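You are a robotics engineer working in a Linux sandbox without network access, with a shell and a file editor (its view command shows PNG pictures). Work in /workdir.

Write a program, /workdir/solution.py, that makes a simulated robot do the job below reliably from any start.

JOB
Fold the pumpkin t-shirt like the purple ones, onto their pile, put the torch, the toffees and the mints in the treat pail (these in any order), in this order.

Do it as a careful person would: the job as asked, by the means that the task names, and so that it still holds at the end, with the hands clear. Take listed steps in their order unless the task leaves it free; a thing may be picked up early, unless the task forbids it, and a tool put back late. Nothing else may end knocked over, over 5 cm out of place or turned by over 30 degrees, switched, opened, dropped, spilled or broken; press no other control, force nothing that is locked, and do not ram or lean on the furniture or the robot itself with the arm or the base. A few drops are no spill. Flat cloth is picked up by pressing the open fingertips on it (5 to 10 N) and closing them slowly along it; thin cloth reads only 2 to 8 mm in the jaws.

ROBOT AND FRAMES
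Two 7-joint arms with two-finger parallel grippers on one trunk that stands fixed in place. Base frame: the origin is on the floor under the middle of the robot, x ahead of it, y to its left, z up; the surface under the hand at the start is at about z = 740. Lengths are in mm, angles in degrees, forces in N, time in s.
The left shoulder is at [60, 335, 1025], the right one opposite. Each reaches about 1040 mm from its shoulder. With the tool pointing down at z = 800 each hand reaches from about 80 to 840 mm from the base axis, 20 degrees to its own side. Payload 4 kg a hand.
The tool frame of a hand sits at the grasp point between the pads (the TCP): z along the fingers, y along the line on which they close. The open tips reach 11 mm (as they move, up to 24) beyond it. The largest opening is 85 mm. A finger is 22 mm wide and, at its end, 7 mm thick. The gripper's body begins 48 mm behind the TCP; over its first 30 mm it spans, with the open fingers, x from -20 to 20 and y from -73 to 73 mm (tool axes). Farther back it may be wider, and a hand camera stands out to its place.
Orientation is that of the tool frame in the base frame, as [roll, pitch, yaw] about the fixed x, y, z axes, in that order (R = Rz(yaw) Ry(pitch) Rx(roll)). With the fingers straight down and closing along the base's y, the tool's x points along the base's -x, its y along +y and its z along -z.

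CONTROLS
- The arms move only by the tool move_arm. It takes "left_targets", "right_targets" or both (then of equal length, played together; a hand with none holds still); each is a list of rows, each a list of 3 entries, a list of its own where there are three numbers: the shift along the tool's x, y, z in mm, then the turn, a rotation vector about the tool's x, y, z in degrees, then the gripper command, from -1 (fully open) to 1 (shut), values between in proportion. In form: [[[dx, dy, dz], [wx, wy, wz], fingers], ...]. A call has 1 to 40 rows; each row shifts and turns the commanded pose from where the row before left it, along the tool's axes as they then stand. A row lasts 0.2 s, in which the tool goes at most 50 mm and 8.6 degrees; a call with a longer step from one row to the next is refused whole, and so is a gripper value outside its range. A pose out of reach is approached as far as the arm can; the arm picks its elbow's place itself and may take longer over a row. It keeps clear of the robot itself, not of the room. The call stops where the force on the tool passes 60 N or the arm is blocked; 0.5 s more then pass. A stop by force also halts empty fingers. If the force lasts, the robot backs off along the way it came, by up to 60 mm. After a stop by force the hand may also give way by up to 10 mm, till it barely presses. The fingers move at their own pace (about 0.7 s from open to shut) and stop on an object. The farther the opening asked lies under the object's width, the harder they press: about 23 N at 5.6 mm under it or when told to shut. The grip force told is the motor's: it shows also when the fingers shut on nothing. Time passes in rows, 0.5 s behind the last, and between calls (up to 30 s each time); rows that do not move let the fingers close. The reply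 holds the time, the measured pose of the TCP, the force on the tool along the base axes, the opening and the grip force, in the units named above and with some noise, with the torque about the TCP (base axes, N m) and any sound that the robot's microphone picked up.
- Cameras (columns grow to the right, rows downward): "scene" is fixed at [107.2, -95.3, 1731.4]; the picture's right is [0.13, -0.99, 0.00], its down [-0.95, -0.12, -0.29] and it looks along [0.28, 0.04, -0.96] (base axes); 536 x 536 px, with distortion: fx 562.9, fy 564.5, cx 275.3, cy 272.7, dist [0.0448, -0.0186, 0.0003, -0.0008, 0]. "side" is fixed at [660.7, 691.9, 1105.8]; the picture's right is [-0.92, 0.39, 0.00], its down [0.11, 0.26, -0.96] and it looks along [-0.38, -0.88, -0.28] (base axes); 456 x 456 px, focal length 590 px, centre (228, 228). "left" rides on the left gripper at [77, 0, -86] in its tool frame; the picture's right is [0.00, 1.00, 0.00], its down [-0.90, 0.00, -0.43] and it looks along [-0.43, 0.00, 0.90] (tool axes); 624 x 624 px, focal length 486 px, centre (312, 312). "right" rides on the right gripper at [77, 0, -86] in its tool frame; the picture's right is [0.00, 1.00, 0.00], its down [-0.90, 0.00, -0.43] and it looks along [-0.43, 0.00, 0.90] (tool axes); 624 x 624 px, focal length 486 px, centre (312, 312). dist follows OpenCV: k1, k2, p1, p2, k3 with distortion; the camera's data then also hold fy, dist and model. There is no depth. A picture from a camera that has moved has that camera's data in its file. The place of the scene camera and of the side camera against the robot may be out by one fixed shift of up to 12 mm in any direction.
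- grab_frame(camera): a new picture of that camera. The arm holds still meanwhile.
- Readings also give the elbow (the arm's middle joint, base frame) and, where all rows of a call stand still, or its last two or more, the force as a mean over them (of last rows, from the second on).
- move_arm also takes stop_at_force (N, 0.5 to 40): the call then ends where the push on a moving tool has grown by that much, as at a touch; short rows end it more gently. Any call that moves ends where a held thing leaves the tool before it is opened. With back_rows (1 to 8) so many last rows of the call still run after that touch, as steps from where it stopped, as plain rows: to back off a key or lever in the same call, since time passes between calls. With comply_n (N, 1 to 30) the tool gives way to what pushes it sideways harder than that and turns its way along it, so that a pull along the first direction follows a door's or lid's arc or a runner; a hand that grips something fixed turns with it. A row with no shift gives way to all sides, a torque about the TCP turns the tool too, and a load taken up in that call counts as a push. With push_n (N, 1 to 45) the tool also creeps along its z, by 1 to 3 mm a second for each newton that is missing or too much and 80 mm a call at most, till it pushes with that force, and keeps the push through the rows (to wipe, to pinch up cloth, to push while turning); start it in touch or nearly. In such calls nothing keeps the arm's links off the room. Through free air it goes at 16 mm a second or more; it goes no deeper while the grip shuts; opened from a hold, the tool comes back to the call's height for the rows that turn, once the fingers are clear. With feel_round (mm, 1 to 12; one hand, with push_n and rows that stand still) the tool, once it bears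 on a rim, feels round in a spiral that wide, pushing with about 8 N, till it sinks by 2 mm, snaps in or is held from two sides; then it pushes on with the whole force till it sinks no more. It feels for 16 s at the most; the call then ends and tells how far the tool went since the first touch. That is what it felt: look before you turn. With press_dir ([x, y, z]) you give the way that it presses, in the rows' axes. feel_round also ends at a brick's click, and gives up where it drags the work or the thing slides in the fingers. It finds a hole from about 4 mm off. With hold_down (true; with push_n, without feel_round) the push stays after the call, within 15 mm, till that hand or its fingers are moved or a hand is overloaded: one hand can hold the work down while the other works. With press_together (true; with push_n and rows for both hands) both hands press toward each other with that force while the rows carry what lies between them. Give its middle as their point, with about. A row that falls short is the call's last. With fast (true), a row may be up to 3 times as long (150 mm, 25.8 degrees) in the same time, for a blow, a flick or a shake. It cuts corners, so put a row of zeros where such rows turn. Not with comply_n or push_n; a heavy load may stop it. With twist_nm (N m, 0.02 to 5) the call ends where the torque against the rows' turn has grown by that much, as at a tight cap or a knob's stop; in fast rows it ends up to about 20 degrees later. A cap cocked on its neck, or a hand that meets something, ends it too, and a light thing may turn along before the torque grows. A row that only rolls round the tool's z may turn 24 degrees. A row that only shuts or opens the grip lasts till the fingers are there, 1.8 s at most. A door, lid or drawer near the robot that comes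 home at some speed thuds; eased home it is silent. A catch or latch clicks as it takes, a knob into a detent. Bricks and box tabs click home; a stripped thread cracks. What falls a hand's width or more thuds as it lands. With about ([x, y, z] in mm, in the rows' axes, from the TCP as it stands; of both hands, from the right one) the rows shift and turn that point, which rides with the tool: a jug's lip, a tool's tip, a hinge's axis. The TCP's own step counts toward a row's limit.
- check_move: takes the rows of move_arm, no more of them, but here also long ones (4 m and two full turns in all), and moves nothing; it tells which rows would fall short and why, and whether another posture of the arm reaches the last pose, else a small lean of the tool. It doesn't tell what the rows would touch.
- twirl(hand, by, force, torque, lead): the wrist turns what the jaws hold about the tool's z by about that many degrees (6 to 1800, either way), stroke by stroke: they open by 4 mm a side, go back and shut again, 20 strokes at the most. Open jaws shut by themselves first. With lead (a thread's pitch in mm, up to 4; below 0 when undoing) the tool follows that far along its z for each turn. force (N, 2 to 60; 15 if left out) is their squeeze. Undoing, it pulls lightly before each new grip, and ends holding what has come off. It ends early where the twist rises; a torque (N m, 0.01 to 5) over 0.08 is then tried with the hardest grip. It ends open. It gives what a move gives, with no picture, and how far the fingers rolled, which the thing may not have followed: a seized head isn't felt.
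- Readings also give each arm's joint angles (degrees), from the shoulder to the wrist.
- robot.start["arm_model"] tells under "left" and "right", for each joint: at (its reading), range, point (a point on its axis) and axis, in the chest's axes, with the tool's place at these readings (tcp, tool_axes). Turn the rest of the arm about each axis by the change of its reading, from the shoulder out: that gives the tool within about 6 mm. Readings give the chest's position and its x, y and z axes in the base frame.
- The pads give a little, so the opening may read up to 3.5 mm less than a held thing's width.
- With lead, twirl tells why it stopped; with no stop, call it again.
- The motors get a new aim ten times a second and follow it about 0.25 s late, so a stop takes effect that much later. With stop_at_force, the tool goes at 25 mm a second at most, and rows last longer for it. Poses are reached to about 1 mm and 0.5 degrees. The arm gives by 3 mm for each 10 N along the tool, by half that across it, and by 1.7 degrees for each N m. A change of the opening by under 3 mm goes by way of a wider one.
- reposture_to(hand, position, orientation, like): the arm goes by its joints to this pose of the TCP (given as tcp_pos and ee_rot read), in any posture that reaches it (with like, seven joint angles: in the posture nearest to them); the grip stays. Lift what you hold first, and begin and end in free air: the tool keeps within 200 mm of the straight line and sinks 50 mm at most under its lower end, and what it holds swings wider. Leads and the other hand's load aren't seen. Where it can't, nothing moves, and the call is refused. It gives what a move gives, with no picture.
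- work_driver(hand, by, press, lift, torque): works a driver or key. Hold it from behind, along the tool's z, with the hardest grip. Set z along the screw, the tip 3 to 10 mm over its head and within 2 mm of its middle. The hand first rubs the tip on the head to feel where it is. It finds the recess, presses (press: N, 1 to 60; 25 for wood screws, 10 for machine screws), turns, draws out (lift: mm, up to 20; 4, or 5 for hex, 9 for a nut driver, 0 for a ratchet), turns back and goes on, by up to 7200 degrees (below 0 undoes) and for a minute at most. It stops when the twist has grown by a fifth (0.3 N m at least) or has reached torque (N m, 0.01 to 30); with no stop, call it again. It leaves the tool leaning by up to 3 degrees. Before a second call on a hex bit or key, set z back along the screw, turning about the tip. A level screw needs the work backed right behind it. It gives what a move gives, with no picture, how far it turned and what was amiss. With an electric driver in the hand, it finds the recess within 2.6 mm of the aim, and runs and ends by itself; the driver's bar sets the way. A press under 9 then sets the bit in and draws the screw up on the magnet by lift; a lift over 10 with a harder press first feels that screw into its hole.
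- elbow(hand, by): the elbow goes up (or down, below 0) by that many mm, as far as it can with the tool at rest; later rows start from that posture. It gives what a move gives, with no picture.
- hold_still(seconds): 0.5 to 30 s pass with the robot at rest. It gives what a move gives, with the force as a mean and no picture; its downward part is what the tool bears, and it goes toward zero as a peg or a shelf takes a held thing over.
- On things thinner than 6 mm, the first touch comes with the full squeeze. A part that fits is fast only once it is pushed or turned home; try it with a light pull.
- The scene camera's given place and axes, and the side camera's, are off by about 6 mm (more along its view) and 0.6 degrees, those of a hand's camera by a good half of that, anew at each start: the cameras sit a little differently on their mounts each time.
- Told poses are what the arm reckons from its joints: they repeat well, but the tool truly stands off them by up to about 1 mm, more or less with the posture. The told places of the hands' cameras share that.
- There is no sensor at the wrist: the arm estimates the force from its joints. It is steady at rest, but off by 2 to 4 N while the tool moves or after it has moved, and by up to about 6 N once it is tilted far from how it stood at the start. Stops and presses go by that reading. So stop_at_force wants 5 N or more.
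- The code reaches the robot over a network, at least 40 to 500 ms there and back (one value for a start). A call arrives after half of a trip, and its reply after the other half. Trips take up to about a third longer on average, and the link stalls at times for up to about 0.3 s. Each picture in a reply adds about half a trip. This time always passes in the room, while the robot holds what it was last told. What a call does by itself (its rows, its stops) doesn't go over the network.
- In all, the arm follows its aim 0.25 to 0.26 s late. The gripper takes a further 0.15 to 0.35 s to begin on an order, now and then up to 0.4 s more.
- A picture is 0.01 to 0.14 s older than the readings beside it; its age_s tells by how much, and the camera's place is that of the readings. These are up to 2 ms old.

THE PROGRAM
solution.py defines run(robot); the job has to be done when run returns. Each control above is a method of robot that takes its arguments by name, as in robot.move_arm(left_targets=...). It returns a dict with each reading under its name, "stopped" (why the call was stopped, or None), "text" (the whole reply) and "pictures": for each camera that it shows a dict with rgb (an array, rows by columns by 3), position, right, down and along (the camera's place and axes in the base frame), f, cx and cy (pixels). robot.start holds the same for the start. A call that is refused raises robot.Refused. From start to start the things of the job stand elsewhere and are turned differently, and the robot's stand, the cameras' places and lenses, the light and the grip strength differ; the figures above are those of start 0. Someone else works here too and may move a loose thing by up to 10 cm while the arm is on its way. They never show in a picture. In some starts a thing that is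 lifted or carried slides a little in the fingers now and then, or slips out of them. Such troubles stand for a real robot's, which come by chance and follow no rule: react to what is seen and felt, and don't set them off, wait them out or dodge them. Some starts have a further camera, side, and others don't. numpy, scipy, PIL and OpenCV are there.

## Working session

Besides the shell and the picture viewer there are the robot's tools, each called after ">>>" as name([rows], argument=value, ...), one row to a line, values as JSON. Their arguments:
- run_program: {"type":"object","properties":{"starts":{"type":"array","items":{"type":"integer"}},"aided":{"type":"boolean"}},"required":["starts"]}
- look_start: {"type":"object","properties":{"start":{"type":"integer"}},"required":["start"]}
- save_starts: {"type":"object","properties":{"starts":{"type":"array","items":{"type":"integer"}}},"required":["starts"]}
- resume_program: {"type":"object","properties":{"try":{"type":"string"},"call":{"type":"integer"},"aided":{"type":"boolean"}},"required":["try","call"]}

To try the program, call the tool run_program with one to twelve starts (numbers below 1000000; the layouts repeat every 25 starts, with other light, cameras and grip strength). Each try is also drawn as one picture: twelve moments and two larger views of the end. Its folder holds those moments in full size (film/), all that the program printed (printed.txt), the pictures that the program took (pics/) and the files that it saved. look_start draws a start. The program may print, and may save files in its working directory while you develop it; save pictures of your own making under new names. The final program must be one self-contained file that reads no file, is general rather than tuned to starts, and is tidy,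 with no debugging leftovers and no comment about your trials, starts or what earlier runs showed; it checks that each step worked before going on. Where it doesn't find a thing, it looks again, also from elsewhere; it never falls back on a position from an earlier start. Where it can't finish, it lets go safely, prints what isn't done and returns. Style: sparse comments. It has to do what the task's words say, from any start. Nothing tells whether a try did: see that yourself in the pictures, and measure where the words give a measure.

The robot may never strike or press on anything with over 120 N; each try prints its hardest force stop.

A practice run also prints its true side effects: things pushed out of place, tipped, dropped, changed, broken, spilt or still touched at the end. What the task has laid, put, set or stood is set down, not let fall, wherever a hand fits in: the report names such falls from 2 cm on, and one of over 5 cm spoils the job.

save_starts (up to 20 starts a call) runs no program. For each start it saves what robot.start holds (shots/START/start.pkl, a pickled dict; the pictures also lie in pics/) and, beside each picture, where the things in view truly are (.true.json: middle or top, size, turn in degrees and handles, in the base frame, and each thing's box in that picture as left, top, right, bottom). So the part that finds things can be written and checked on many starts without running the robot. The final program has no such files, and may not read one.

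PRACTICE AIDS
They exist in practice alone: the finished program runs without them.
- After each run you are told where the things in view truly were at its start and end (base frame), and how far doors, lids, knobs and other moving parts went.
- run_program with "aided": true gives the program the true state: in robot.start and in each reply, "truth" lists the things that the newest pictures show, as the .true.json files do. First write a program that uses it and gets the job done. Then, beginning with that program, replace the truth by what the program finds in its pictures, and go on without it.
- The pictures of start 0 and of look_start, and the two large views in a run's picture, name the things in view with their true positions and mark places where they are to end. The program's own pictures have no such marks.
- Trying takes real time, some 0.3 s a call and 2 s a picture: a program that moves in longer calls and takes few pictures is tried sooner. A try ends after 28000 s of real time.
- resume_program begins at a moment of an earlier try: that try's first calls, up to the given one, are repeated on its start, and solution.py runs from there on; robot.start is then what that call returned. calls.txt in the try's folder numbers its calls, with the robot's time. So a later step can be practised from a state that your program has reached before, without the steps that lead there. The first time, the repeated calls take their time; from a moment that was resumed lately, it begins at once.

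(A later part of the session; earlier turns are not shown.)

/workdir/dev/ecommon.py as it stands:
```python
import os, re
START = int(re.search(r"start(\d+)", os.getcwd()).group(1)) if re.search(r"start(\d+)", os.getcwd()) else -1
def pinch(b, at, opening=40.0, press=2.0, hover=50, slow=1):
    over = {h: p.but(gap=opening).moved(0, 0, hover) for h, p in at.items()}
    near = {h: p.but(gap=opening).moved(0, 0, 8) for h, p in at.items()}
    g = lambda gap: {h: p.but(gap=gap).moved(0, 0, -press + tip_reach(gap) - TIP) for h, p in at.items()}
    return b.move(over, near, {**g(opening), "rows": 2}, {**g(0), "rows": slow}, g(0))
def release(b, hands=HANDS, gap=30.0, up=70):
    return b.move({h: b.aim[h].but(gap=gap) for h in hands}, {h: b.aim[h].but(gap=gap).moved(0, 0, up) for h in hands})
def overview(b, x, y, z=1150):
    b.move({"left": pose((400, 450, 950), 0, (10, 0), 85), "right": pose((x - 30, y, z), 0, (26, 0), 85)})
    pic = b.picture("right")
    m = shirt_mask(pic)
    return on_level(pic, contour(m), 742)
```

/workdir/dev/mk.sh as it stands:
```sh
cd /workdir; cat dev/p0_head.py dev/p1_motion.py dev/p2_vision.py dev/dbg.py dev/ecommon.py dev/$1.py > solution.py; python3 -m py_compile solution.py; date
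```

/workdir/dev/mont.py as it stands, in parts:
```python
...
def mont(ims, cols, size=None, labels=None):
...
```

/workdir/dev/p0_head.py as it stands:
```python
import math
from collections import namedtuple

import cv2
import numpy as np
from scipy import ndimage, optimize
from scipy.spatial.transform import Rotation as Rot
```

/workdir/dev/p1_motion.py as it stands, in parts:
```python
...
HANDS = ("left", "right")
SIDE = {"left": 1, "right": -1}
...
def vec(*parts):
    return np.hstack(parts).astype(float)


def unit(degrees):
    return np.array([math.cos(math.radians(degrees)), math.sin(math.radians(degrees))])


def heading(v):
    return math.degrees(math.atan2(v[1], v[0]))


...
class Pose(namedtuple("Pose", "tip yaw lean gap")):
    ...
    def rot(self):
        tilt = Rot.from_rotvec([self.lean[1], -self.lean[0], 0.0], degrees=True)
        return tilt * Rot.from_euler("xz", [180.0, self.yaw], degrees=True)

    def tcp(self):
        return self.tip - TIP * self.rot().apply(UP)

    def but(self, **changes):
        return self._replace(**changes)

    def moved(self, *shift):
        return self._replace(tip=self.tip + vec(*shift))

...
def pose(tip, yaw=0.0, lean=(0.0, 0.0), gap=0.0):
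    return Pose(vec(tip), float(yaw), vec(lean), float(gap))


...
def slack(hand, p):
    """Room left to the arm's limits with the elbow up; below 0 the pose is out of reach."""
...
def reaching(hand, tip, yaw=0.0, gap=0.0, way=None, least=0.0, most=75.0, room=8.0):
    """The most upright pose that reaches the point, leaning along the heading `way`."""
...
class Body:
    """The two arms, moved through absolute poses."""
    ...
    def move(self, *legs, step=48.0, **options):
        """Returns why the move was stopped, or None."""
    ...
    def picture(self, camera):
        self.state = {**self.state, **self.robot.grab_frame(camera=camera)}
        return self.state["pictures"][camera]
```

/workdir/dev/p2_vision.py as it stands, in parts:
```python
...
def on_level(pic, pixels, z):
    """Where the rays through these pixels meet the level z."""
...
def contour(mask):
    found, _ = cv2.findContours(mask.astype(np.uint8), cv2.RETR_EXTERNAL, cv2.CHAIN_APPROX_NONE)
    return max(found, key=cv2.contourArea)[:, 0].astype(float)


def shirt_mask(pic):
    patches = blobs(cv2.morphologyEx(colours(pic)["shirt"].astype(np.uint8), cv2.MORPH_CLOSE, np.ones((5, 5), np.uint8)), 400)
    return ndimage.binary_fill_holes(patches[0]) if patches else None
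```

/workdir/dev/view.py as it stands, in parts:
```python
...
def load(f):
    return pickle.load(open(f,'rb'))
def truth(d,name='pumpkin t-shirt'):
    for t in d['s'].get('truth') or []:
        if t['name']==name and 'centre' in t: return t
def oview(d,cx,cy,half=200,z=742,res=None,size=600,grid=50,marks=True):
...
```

View /workdir/viz/m.png

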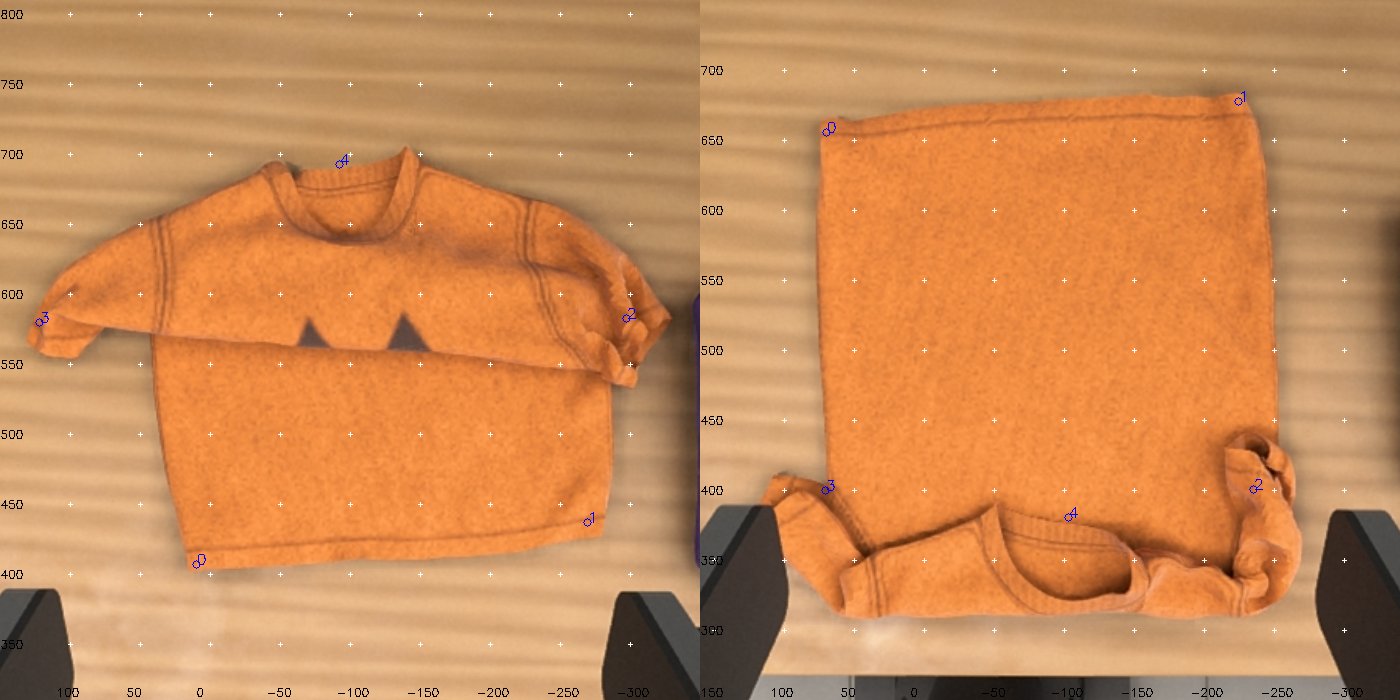

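```bash
cd /workdir; cat >> dev/ecommon.py <<'E'
def view_pose(hand, target, height, yaw=0.0, least=14.0, row=12.0):
    for tilt in np.arange(least, 60, 2.0):
        lean = unit(yaw) * tilt
        p = pose((0, 0, 0), yaw, lean, 85)
        cam = p.tcp() + p.rot().apply([77, 0, -86])
        ahead = height * math.tan(math.radians(tilt - 25.5 + row))
        p = p.but(tip=vec(vec(target[:2]) - unit(yaw) * ahead, 740 + height) - cam)
        if slack(hand, p) > 8:
            return p
PARK = {"left": pose((520, 520, 920), 0, (5, 0), 40), "right": pose((520, -560, 920), 0, (5, 0), 40)}
def overview(b, x, y, height=560):
    b.move({"left": PARK["left"], "right": view_pose("right", (x, y), height)})
    pic = b.picture("right")
    return on_level(pic, contour(shirt_mask(pic)), 742)
def stage1(b, yc, x0, Brel=(68, -78), back=100, opening=40):
    t = truth(b); c = vec(t["centre"][:2]); oc = np.array(t["own_corners"])
    th = heading(oc[3] - oc[2]) - 121.6
    loc = lambda x, y: c + x * unit(th) + y * unit(th + 90)
    b.move({h: b.aim[h].but(yaw=0.0) for h in HANDS})
    at = {"left": reaching("left", vec(loc(-49, 89), 742.5), th - 44, way=th - 44, least=20),
          "right": reaching("right", vec(loc(*Brel), 741), th, way=th)}
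    b.move({h: p.moved(0, 0, 150).but(gap=40.0) for h, p in at.items()})
    pinch(b, at, opening=opening)
    both = lambda x, half, z, lean: {h: pose((x, yc + SIDE[h] * half, z), 0, (lean, 0)) for h in HANDS}
    H = 195
    b.move({h: b.aim[h].moved(0, 0, 80) for h in HANDS}, both(x0 + 200, H + 10, 1090, 30), both(x0 + 120, H, 1070, 30),
           both(x0 + 400, H, 840, 20), both(x0 + 400 - back, H, 750, 10), step=45)
    release(b)
E
cat > dev/e6.py <<'E'
def run(robot):
    V = START // 25
    b = Body(robot)
    yc = -90; x0 = 270
    stage1(b, yc, x0, [(68, -78), (72, -86), (60, -70), (78, -84)][V % 4])
    o = overview(b, x0 + 280, yc)
    neck = vec(truth(b)["neck"][:2])
    w = [82, 100, 115, 128, 82, 100, 115, 128][V]
    endlean = 15 if V < 4 else 40
    at = {}
    for h in HANDS:
        near = o[abs(o[:, 1] - (neck[1] + SIDE[h] * w)) < 3]
        p = near[np.argmax(near[:, 0])] - vec(6, 0)
        at[h] = reaching(h, vec(p, 742.5), -SIDE[h] * 75, way=-SIDE[h] * 75, least=25)
    b.move({h: p.moved(0, 0, 100).but(gap=35.0) for h, p in at.items()})
    pinch(b, at, opening=35)
    both = lambda x, z, lean: {h: pose((x, yc + SIDE[h] * (w - 1), z), -SIDE[h] * 80, (lean, -SIDE[h] * 22)) for h in HANDS}
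    b.move({h: b.aim[h].moved(0, 0, 80) for h in HANDS}, both(x0 + 480, 1170, 40))
    b.picture("side")
    b.move(both(x0 + 420, 1130, 38), both(x0 + 110, 800, endlean), both(x0 + 40, 752, endlean), step=45)
    release(b)
    overview(b, x0 + 240, yc)
E
sh dev/mk.sh e6
cat > dev/sheet.py <<'E'
import sys; sys.path.insert(0,'/workdir/dev')
from view import *
run=sys.argv[1]; size=int(sys.argv[2]); cols=int(sys.argv[3]); sel=sys.argv[4] if len(sys.argv)>4 else ':'; half=int(sys.argv[5]) if len(sys.argv)>5 else 270
ims=[];lab=[]
for r in sorted(glob.glob(f'/workdir/runs/{run}*'),key=lambda r:int(r.split('start')[-1])):
    fs=sorted(glob.glob(r+'/v*pkl'))
    if ',' in sel: fs=[fs[i] if -len(fs)<=i<len(fs) else None for i in eval(sel)]
    else: fs=eval('fs['+sel+']')
    for f in fs:
        if f is None: ims.append(np.zeros((9,9,3),np.uint8)); lab.append(''); continue
        d=load(f); lab.append(r.split('start')[-1]+' '+os.path.basename(f)[1:3]); t=truth(d)
        if ('right' in f or 'left' in f) and t and half:
            c=np.array(t['corners']).mean(0)
            ims.append(oview(d,c[0],c[1],half,size=size,grid=0 if size<450 else 50,z=742 if t['centre'][2]<775 else 795))
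        else: ims.append(d['pic']['rgb'][...,::-1])
cv2.imwrite('/workdir/viz/m.png',mont(ims,cols,size,lab))
E
```

```text
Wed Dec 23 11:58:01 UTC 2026
```

>>> run_program(starts=[20,45,70,95,120,145,170,195], aided=true)

```text
start 20: the program ran to its end; ended at 44 s after 15 calls; force stops 0; side effects: none; picture: runs/010_start20/film.png
truly, at the start (base frame, mm): pumpkin t-shirt middle [486.0, -110.0, 775.0], its own corners (two of the hem, then the upper outer ends) [[442.0, -121.0, 743.0], [483.0, -123.0, 741.0], [541.0, -176.0, 741.0], [454.0, -11.0, 741.0]], the middle of its top edge [537.0, -89.0, 746.0], 20% lying open; torch middle [511.0, 321.0, 782.0], turned 6.0 degrees; treat pail top [701.0, 324.0, 744.0], turned -126.0 degrees; toffees middle [376.0, 207.0, 755.0], turned -98.0 degrees; mints middle [481.0, 400.0, 752.0], turned 78.0 degrees; treat pail middle [701.0, 324.0, 790.0], turned -126.0 degrees
truly, at the end (base frame, mm): pumpkin t-shirt middle [516.0, -79.0, 747.0], its own corners (two of the hem, then the upper outer ends) [[689.0, 83.0, 744.0], [732.0, -194.0, 742.0], [492.0, -170.0, 754.0], [449.0, 60.0, 741.0]], the middle of its top edge [326.0, -99.0, 742.0], 79% lying open; torch middle [511.0, 321.0, 782.0], turned 6.0 degrees; treat pail top [701.0, 324.0, 744.0], turned -126.0 degrees; toffees middle [376.0, 207.0, 755.0], turned -98.0 degrees; mints middle [481.0, 400.0, 752.0], turned 78.0 degrees; treat pail middle [701.0, 324.0, 790.0], turned -126.0 degrees

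start 45: the program ran to its end; ended at 49 s after 15 calls; force stops 0; side effects: none; picture: runs/010_start45/film.png
truly, at the start (base frame, mm): pumpkin t-shirt middle [486.0, -110.0, 775.0], its own corners (two of the hem, then the upper outer ends) [[442.0, -121.0, 743.0], [483.0, -122.0, 741.0], [541.0, -176.0, 741.0], [454.0, -11.0, 741.0]], the middle of its top edge [538.0, -89.0, 746.0], 20% lying open; torch middle [511.0, 321.0, 782.0], turned 6.0 degrees; treat pail top [700.0, 324.0, 744.0], turned -126.0 degrees; toffees middle [376.0, 207.0, 755.0], turned -98.0 degrees; mints middle [481.0, 400.0, 752.0], turned 78.0 degrees
truly, at the end (base frame, mm): pumpkin t-shirt middle [490.0, -89.0, 746.0], its own corners (two of the hem, then the upper outer ends) [[676.0, 64.0, 742.0], [683.0, -204.0, 742.0], [442.0, -152.0, 757.0], [431.0, 26.0, 763.0]], the middle of its top edge [330.0, -94.0, 759.0], 78% lying open; torch middle [511.0, 321.0, 782.0], turned 6.0 degrees; treat pail top [700.0, 324.0, 744.0], turned -126.0 degrees; toffees middle [376.0, 207.0, 755.0], turned -98.0 degrees; mints middle [481.0, 400.0, 752.0], turned 78.0 degrees; treat pail middle [700.0, 324.0, 790.0], turned -126.0 degrees

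start 70: the program ran to its end; ended at 44 s after 15 calls; force stops 0; side effects: none; picture: runs/010_start70/film.png
truly, at the start (base frame, mm): pumpkin t-shirt middle [486.0, -110.0, 775.0], its own corners (two of the hem, then the upper outer ends) [[442.0, -121.0, 743.0], [483.0, -123.0, 741.0], [541.0, -176.0, 741.0], [454.0, -11.0, 741.0]], the middle of its top edge [537.0, -89.0, 746.0], 20% lying open; torch middle [511.0, 321.0, 782.0], turned 6.0 degrees; treat pail top [701.0, 324.0, 744.0], turned -126.0 degrees; toffees middle [376.0, 207.0, 755.0], turned -98.0 degrees; mints middle [481.0, 400.0, 752.0], turned 78.0 degrees; treat pail middle [701.0, 324.0, 790.0], turned -126.0 degrees
truly, at the end (base frame, mm): pumpkin t-shirt middle [474.0, -94.0, 748.0], its own corners (two of the hem, then the upper outer ends) [[673.0, 44.0, 742.0], [628.0, -221.0, 742.0], [404.0, -296.0, 760.0], [434.0, 45.0, 755.0]], the middle of its top edge [405.0, -79.0, 746.0], 71% lying open; torch middle [511.0, 321.0, 782.0], turned 6.0 degrees; treat pail top [701.0, 324.0, 744.0], turned -126.0 degrees; toffees middle [376.0, 207.0, 755.0], turned -98.0 degrees; mints middle [481.0, 400.0, 752.0], turned 78.0 degrees; treat pail middle [701.0, 324.0, 790.0], turned -126.0 degrees

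start 95: the program ran to its end; ended at 42 s after 15 calls; force stops 0; side effects: none; picture: runs/010_start95/film.png
truly, at the start (base frame, mm): pumpkin t-shirt middle [486.0, -110.0, 775.0], its own corners (two of the hem, then the upper outer ends) [[442.0, -121.0, 743.0], [483.0, -123.0, 741.0], [541.0, -176.0, 741.0], [454.0, -11.0, 741.0]], the middle of its top edge [537.0, -89.0, 746.0], 20% lying open; torch middle [511.0, 321.0, 782.0], turned 6.0 degrees; treat pail top [701.0, 324.0, 744.0], turned -126.0 degrees; toffees middle [376.0, 207.0, 755.0], turned -98.0 degrees; mints middle [481.0, 400.0, 752.0], turned 78.0 degrees; treat pail middle [701.0, 324.0, 790.0], turned -126.0 degrees
truly, at the end (base frame, mm): pumpkin t-shirt middle [499.0, -93.0, 744.0], its own corners (two of the hem, then the upper outer ends) [[705.0, 66.0, 743.0], [718.0, -244.0, 744.0], [421.0, -312.0, 753.0], [411.0, 22.0, 755.0]], the middle of its top edge [303.0, -100.0, 742.0], 92% lying open; torch middle [511.0, 321.0, 782.0], turned 6.0 degrees; treat pail top [701.0, 324.0, 744.0], turned -126.0 degrees; toffees middle [376.0, 207.0, 755.0], turned -98.0 degrees; mints middle [481.0, 400.0, 752.0], turned 78.0 degrees; treat pail middle [701.0, 324.0, 790.0], turned -126.0 degrees

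start 120: the program ran to its end; ended at 47 s after 15 calls; force stops 0; side effects: none; picture: runs/010_start120/film.png
truly, at the start (base frame, mm): pumpkin t-shirt middle [486.0, -110.0, 775.0], its own corners (two of the hem, then the upper outer ends) [[442.0, -121.0, 743.0], [483.0, -122.0, 741.0], [541.0, -176.0, 741.0], [454.0, -11.0, 741.0]], the middle of its top edge [538.0, -89.0, 746.0], 20% lying open; torch middle [511.0, 321.0, 782.0], turned 6.0 degrees; treat pail top [700.0, 324.0, 744.0], turned -126.0 degrees; toffees middle [376.0, 207.0, 755.0], turned -98.0 degrees; mints middle [481.0, 400.0, 752.0], turned 78.0 degrees; treat pail middle [700.0, 324.0, 790.0], turned -126.0 degrees
truly, at the end (base frame, mm): pumpkin t-shirt middle [547.0, -92.0, 749.0], its own corners (two of the hem, then the upper outer ends) [[750.0, 56.0, 747.0], [727.0, -193.0, 742.0], [517.0, -168.0, 759.0], [494.0, -33.0, 750.0]], the middle of its top edge [499.0, -98.0, 749.0], 69% lying open; torch middle [511.0, 321.0, 782.0], turned 6.0 degrees; treat pail top [700.0, 324.0, 744.0], turned -126.0 degrees; toffees middle [376.0, 207.0, 755.0], turned -98.0 degrees; mints middle [481.0, 400.0, 752.0], turned 78.0 degrees; treat pail middle [700.0, 324.0, 790.0], turned -126.0 degrees

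start 145: the program ran to its end; ended at 42 s after 15 calls; force stops 0; side effects: none; picture: runs/010_start145/film.png
truly, at the start (base frame, mm): pumpkin t-shirt middle [486.0, -110.0, 775.0], its own corners (two of the hem, then the upper outer ends) [[442.0, -121.0, 743.0], [483.0, -123.0, 741.0], [541.0, -176.0, 741.0], [454.0, -11.0, 741.0]], the middle of its top edge [537.0, -89.0, 746.0], 20% lying open; torch middle [511.0, 321.0, 782.0], turned 6.0 degrees; treat pail top [701.0, 324.0, 744.0], turned -126.0 degrees; toffees middle [376.0, 207.0, 755.0], turned -98.0 degrees; mints middle [481.0, 400.0, 752.0], turned 78.0 degrees; treat pail middle [701.0, 324.0, 790.0], turned -126.0 degrees
truly, at the end (base frame, mm): pumpkin t-shirt middle [519.0, -94.0, 753.0], its own corners (two of the hem, then the upper outer ends) [[660.0, 69.0, 743.0], [688.0, -212.0, 749.0], [439.0, -229.0, 744.0], [459.0, 84.0, 756.0]], the middle of its top edge [503.0, -127.0, 762.0], 57% lying open; torch middle [511.0, 321.0, 782.0], turned 6.0 degrees; treat pail top [701.0, 324.0, 744.0], turned -126.0 degrees; toffees middle [376.0, 207.0, 755.0], turned -98.0 degrees; mints middle [481.0, 400.0, 752.0], turned 78.0 degrees; treat pail middle [701.0, 324.0, 790.0], turned -126.0 degrees

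start 170: the program ran to its end; ended at 47 s after 15 calls; force stops 0; side effects: none; picture: runs/010_start170/film.png
truly, at the start (base frame, mm): pumpkin t-shirt middle [486.0, -110.0, 775.0], its own corners (two of the hem, then the upper outer ends) [[442.0, -121.0, 743.0], [483.0, -122.0, 741.0], [541.0, -176.0, 741.0], [454.0, -11.0, 741.0]], the middle of its top edge [538.0, -89.0, 746.0], 20% lying open; torch middle [511.0, 321.0, 782.0], turned 6.0 degrees; treat pail top [700.0, 324.0, 744.0], turned -126.0 degrees; toffees middle [376.0, 207.0, 755.0], turned -98.0 degrees; mints middle [481.0, 400.0, 752.0], turned 78.0 degrees; treat pail middle [700.0, 324.0, 790.0], turned -126.0 degrees
truly, at the end (base frame, mm): pumpkin t-shirt middle [540.0, -96.0, 751.0], its own corners (two of the hem, then the upper outer ends) [[712.0, 52.0, 742.0], [723.0, -224.0, 742.0], [449.0, -239.0, 747.0], [427.0, 48.0, 741.0]], the middle of its top edge [516.0, -94.0, 746.0], 65% lying open; torch middle [511.0, 321.0, 782.0], turned 6.0 degrees; treat pail top [700.0, 324.0, 744.0], turned -126.0 degrees; toffees middle [376.0, 207.0, 755.0], turned -98.0 degrees; mints middle [481.0, 400.0, 752.0], turned 78.0 degrees; treat pail middle [700.0, 324.0, 790.0], turned -126.0 degrees

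start 195: the program ran to its end; ended at 42 s after 15 calls; force stops 0; side effects: none; picture: runs/010_start195/film.png
truly, at the start (base frame, mm): pumpkin t-shirt middle [486.0, -110.0, 775.0], its own corners (two of the hem, then the upper outer ends) [[442.0, -121.0, 743.0], [483.0, -123.0, 741.0], [541.0, -176.0, 741.0], [454.0, -11.0, 741.0]], the middle of its top edge [537.0, -89.0, 746.0], 20% lying open; torch middle [511.0, 321.0, 782.0], turned 6.0 degrees; treat pail top [701.0, 324.0, 744.0], turned -126.0 degrees; toffees middle [376.0, 207.0, 755.0], turned -98.0 degrees; mints middle [481.0, 400.0, 752.0], turned 78.0 degrees
truly, at the end (base frame, mm): pumpkin t-shirt middle [529.0, -96.0, 752.0], its own corners (two of the hem, then the upper outer ends) [[703.0, 85.0, 746.0], [734.0, -233.0, 744.0], [424.0, -237.0, 754.0], [461.0, 90.0, 752.0]], the middle of its top edge [499.0, -125.0, 747.0], 67% lying open; torch middle [511.0, 321.0, 782.0], turned 6.0 degrees; treat pail top [701.0, 324.0, 744.0], turned -126.0 degrees; toffees middle [376.0, 207.0, 755.0], turned -98.0 degrees; mints middle [481.0, 400.0, 752.0], turned 78.0 degrees; treat pail middle [701.0, 324.0, 790.0], turned -126.0 degrees
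```

```bash
cd /workdir; grep -o "\(left\|right\) hand out.*" runs/010*/log.txt | cut -c1-200 | sed 's/approached as far as the arm can//' | head; python3 dev/sheet.py 010 300 6
```

```text
runs/010_start120/log.txt:right hand out of reach, : row 10 (row 10: joint 4 at its end (1 is at the shoulder); short by 9.0 mm and 0.0 degrees)
runs/010_start145/log.txt:right hand out of reach, : row 10 (row 10: joint 4 at its end (1 is at the shoulder); short by 11.0 mm and 0.0 degrees)
runs/010_start170/log.txt:right hand out of reach, : row 10 (row 10: joint 4 at its end (1 is at the shoulder); short by 12.0 mm and 0.0 degrees)
runs/010_start195/log.txt:right hand out of reach, : row 10 (row 10: joint 4 at its end (1 is at the shoulder); short by 12.0 mm and 0.0 degrees)
runs/010_start20/log.txt:right hand out of reach, : row 13 (row 13: joint 4 at its end (1 is at the shoulder); short by 41.0 mm and 0.0 degrees)
runs/010_start45/log.txt:right hand out of reach, : row 13 (row 13: joint 4, 7 at its end (1 is at the shoulder); short by 40.0 mm and 0.0 degrees)
runs/010_start70/log.txt:right hand out of reach, : row 13 (row 13: joint 4, 7 at its end (1 is at the shoulder); short by 41.0 mm and 0.0 degrees)
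runs/010_start95/log.txt:right hand out of reach, : row 13 (row 13: joint 4, 7 at its end (1 is at the shoulder); short by 41.0 mm and 0.0 degrees)
```

View /workdir/viz/m.png

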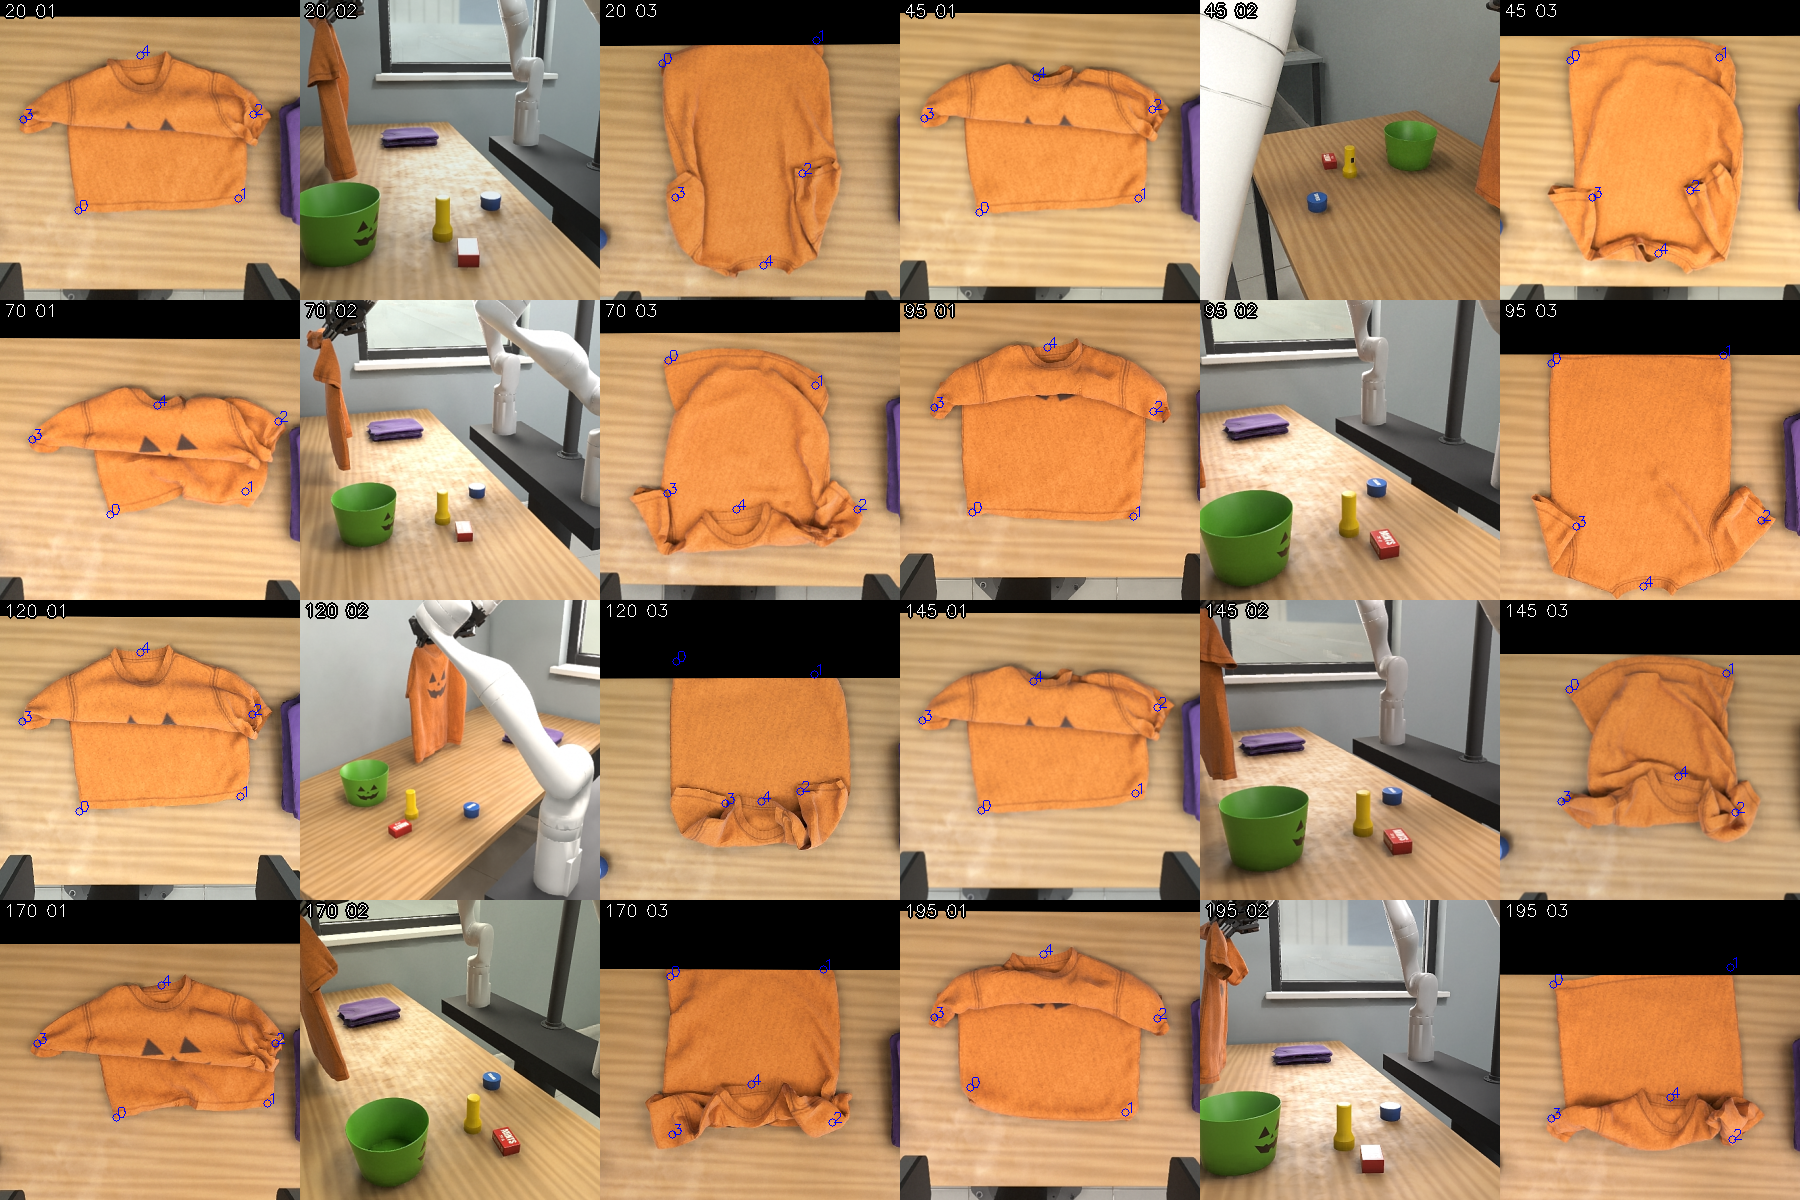

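```bash
cd /workdir; ls; ls dev; cat dev/mk.sh; cat dev/p0_head.py dev/p1_motion.py
```

```text
__pycache__
dev
pics
runs
shots
solution.py
start0
viz
dbg.py
e1.py
e2.py
e3.py
e4.py
e5.py
e6.py
ecommon.py
lib0.py
mk.sh
mont.py
ortho.py
p0_head.py
p1_motion.py
p2_vision.py
sheet.py
view.py
cd /workdir; cat dev/p0_head.py dev/p1_motion.py dev/p2_vision.py dev/dbg.py dev/ecommon.py dev/$1.py > solution.py; python3 -m py_compile solution.py; date
import math
from collections import namedtuple

import cv2
import numpy as np
from scipy import ndimage, optimize
from scipy.spatial.transform import Rotation as Rot

# ---------------------------------------------------------------- motion

HANDS = ("left", "right")
SIDE = {"left": 1, "right": -1}
SHOULDER = {"left": np.array([60.0, 335.0, 1025.0]), "right": np.array([60.0, -335.0, 1025.0])}
UPPER_ARM, FOREARM, WRIST = 421.0, 314.0, 310.0
TIP = 24.0
UP = np.array([0.0, 0.0, 1.0])


class Failed(Exception):
    pass


def vec(*parts):
    return np.hstack(parts).astype(float)


def unit(degrees):
    return np.array([math.cos(math.radians(degrees)), math.sin(math.radians(degrees))])


def heading(v):
    return math.degrees(math.atan2(v[1], v[0]))


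def wrap(angle, period=360.0):
    return (angle + period / 2) % period - period / 2


def norm(v):
    return float(np.linalg.norm(v))


def tip_reach(gap):
    """How far the fingertips stand beyond the TCP at this opening."""
    return math.sqrt(56.7 ** 2 - (gap / 2 - 5.5) ** 2) - 32.0


class Pose(namedtuple("Pose", "tip yaw lean gap")):
    """Place of the shut fingertips, heading of the camera side, lean of the fingers, opening."""

    def rot(self):
        tilt = Rot.from_rotvec([self.lean[1], -self.lean[0], 0.0], degrees=True)
        return tilt * Rot.from_euler("xz", [180.0, self.yaw], degrees=True)

    def tcp(self):
        return self.tip - TIP * self.rot().apply(UP)

    def but(self, **changes):
        return self._replace(**changes)

    def moved(self, *shift):
        return self._replace(tip=self.tip + vec(*shift))

    def toward(self, other, t):
        return Pose(*(a + (b - a) * t for a, b in zip(self, other)))


def pose(tip, yaw=0.0, lean=(0.0, 0.0), gap=0.0):
    return Pose(vec(tip), float(yaw), vec(lean), float(gap))


def azimuth(hand, point):
    return heading(np.asarray(point)[:2] - SHOULDER[hand][:2])


def slack(hand, p):
    """Room left to the arm's limits with the elbow up; below 0 the pose is out of reach."""
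    axis = p.rot().apply(UP)
    arm = p.tip - (TIP + WRIST) * axis - SHOULDER[hand]
    d = norm(arm)
    room = min(722.0 - d, d - 270.0)
    if room < 0:
        return room
    along = arm / d
    above = UP - along * along[2]
    a = (UPPER_ARM ** 2 - FOREARM ** 2 + d * d) / (2 * d)
    elbow = along * a + above / norm(above) * math.sqrt(UPPER_ARM ** 2 - a * a)
    bend = math.degrees(math.acos(np.clip((arm - elbow) @ axis / FOREARM, -1, 1)))
    return min(room, 3 * (110.0 - bend))


def reaching(hand, tip, yaw=0.0, gap=0.0, way=None, least=0.0, most=75.0, room=8.0):
    """The most upright pose that reaches the point, leaning along the heading `way`."""
    way = unit(azimuth(hand, tip) if way is None else way)
    for tilt in np.arange(least, most + 0.1, 2.5):
        p = pose(tip, yaw, way * tilt, gap)
        if slack(hand, p) >= room:
            return p
    return None


class Body:
    """The two arms, moved through absolute poses."""

    def __init__(self, robot):
        self.robot = robot
        self.state = robot.start
        self.aim = {}
        for hand in HANDS:
            roll = azimuth(hand, self.state[hand + "_tcp_pos"]) - SIDE[hand] * self.state[hand + "_joint angles"][6]
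            gap = self.gap(hand)
            self.aim[hand] = self.measured(hand, pose((0, 0, 0), roll, gap=min(gap, 85.0) if gap > 15 else 0.0))

    def gap(self, hand):
        return self.state[hand + "_finger_gap"]

    def force(self, hand):
        return vec(self.state[hand + "_wrist_force"])

    def measured(self, hand, like=None):
        like = like or self.aim[hand]
        rot = Rot.from_euler("xyz", self.state[hand + "_ee_rot"], degrees=True)
        axis = rot.apply(UP)
        lean = axis[:2] / max(norm(axis[:2]), 1e-9) * math.degrees(math.acos(np.clip(-axis[2], -1, 1)))
        upright = Rot.from_rotvec([-lean[1], lean[0], 0.0], degrees=True) * rot
        yaw = like.yaw + wrap(heading(upright.apply([1.0, 0.0, 0.0])) - like.yaw)
        return pose(vec(self.state[hand + "_tcp_pos"]) + TIP * axis, yaw, lean, like.gap)

    def paths(self, legs, step):
        """Each leg maps hands to poses; "step" and "rows" set its pace."""
        now = {h: self.aim[h] for h in HANDS if any(h in leg for leg in legs)}
        paths = {h: [] for h in now}
        for leg in legs:
            rows = leg.get("rows", 1)
            for h, a in now.items():
                b = leg.get(h, a)
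                turn = math.hypot(b.yaw - a.yaw, norm(b.lean - a.lean))
                only_rolls = norm(b.tip - a.tip) + norm(b.lean - a.lean) < 1e-6
                rows = max(rows, math.ceil(turn / (23.0 if only_rolls else 7.8)),
                           math.ceil(norm(b.tcp() - a.tcp()) / leg.get("step", step)))
            for h, a in now.items():
                now[h] = leg.get(h, a)
                paths[h] += [a.toward(now[h], k / rows) for k in range(1, rows + 1)]
        return paths

    def rows(self, hand, path):
        rows, a = [], self.aim[hand]
        for b in path:
            back = a.rot().inv()
            rows.append([back.apply(b.tcp() - a.tcp()).tolist(), (back * b.rot()).as_rotvec(degrees=True).tolist(),
                         float(np.clip(1 - b.gap / 42.5, -1, 1))])
            a = b
        return rows

    def move(self, *legs, step=48.0, **options):
        """Returns why the move was stopped, or None."""
        paths = self.paths(legs, step)
        for first in range(0, len(next(iter(paths.values()))), 40):
            part = {h: path[first:first + 40] for h, path in paths.items()}
            self.state = self.robot.move_arm(**{h + "_targets": self.rows(h, p) for h, p in part.items()}, **options)
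            for h, path in part.items():
                self.aim[h] = path[-1]
                actual = self.measured(h)
                pressing = self.force(h)[2] > 3.5 and actual.tip[2] > path[-1].tip[2]
                off = norm(actual.tip - path[-1].tip) + abs(actual.yaw - path[-1].yaw) + norm(actual.lean - path[-1].lean)
                if self.state["stopped"] or "out of reach" in self.state["text"] or off > (14.0 if pressing else 4.0):
                    self.aim[h] = actual
            if self.state["stopped"]:
                return self.state["stopped"]
        return None

    def picture(self, camera):
        self.state = {**self.state, **self.robot.grab_frame(camera=camera)}
        return self.state["pictures"][camera]
```

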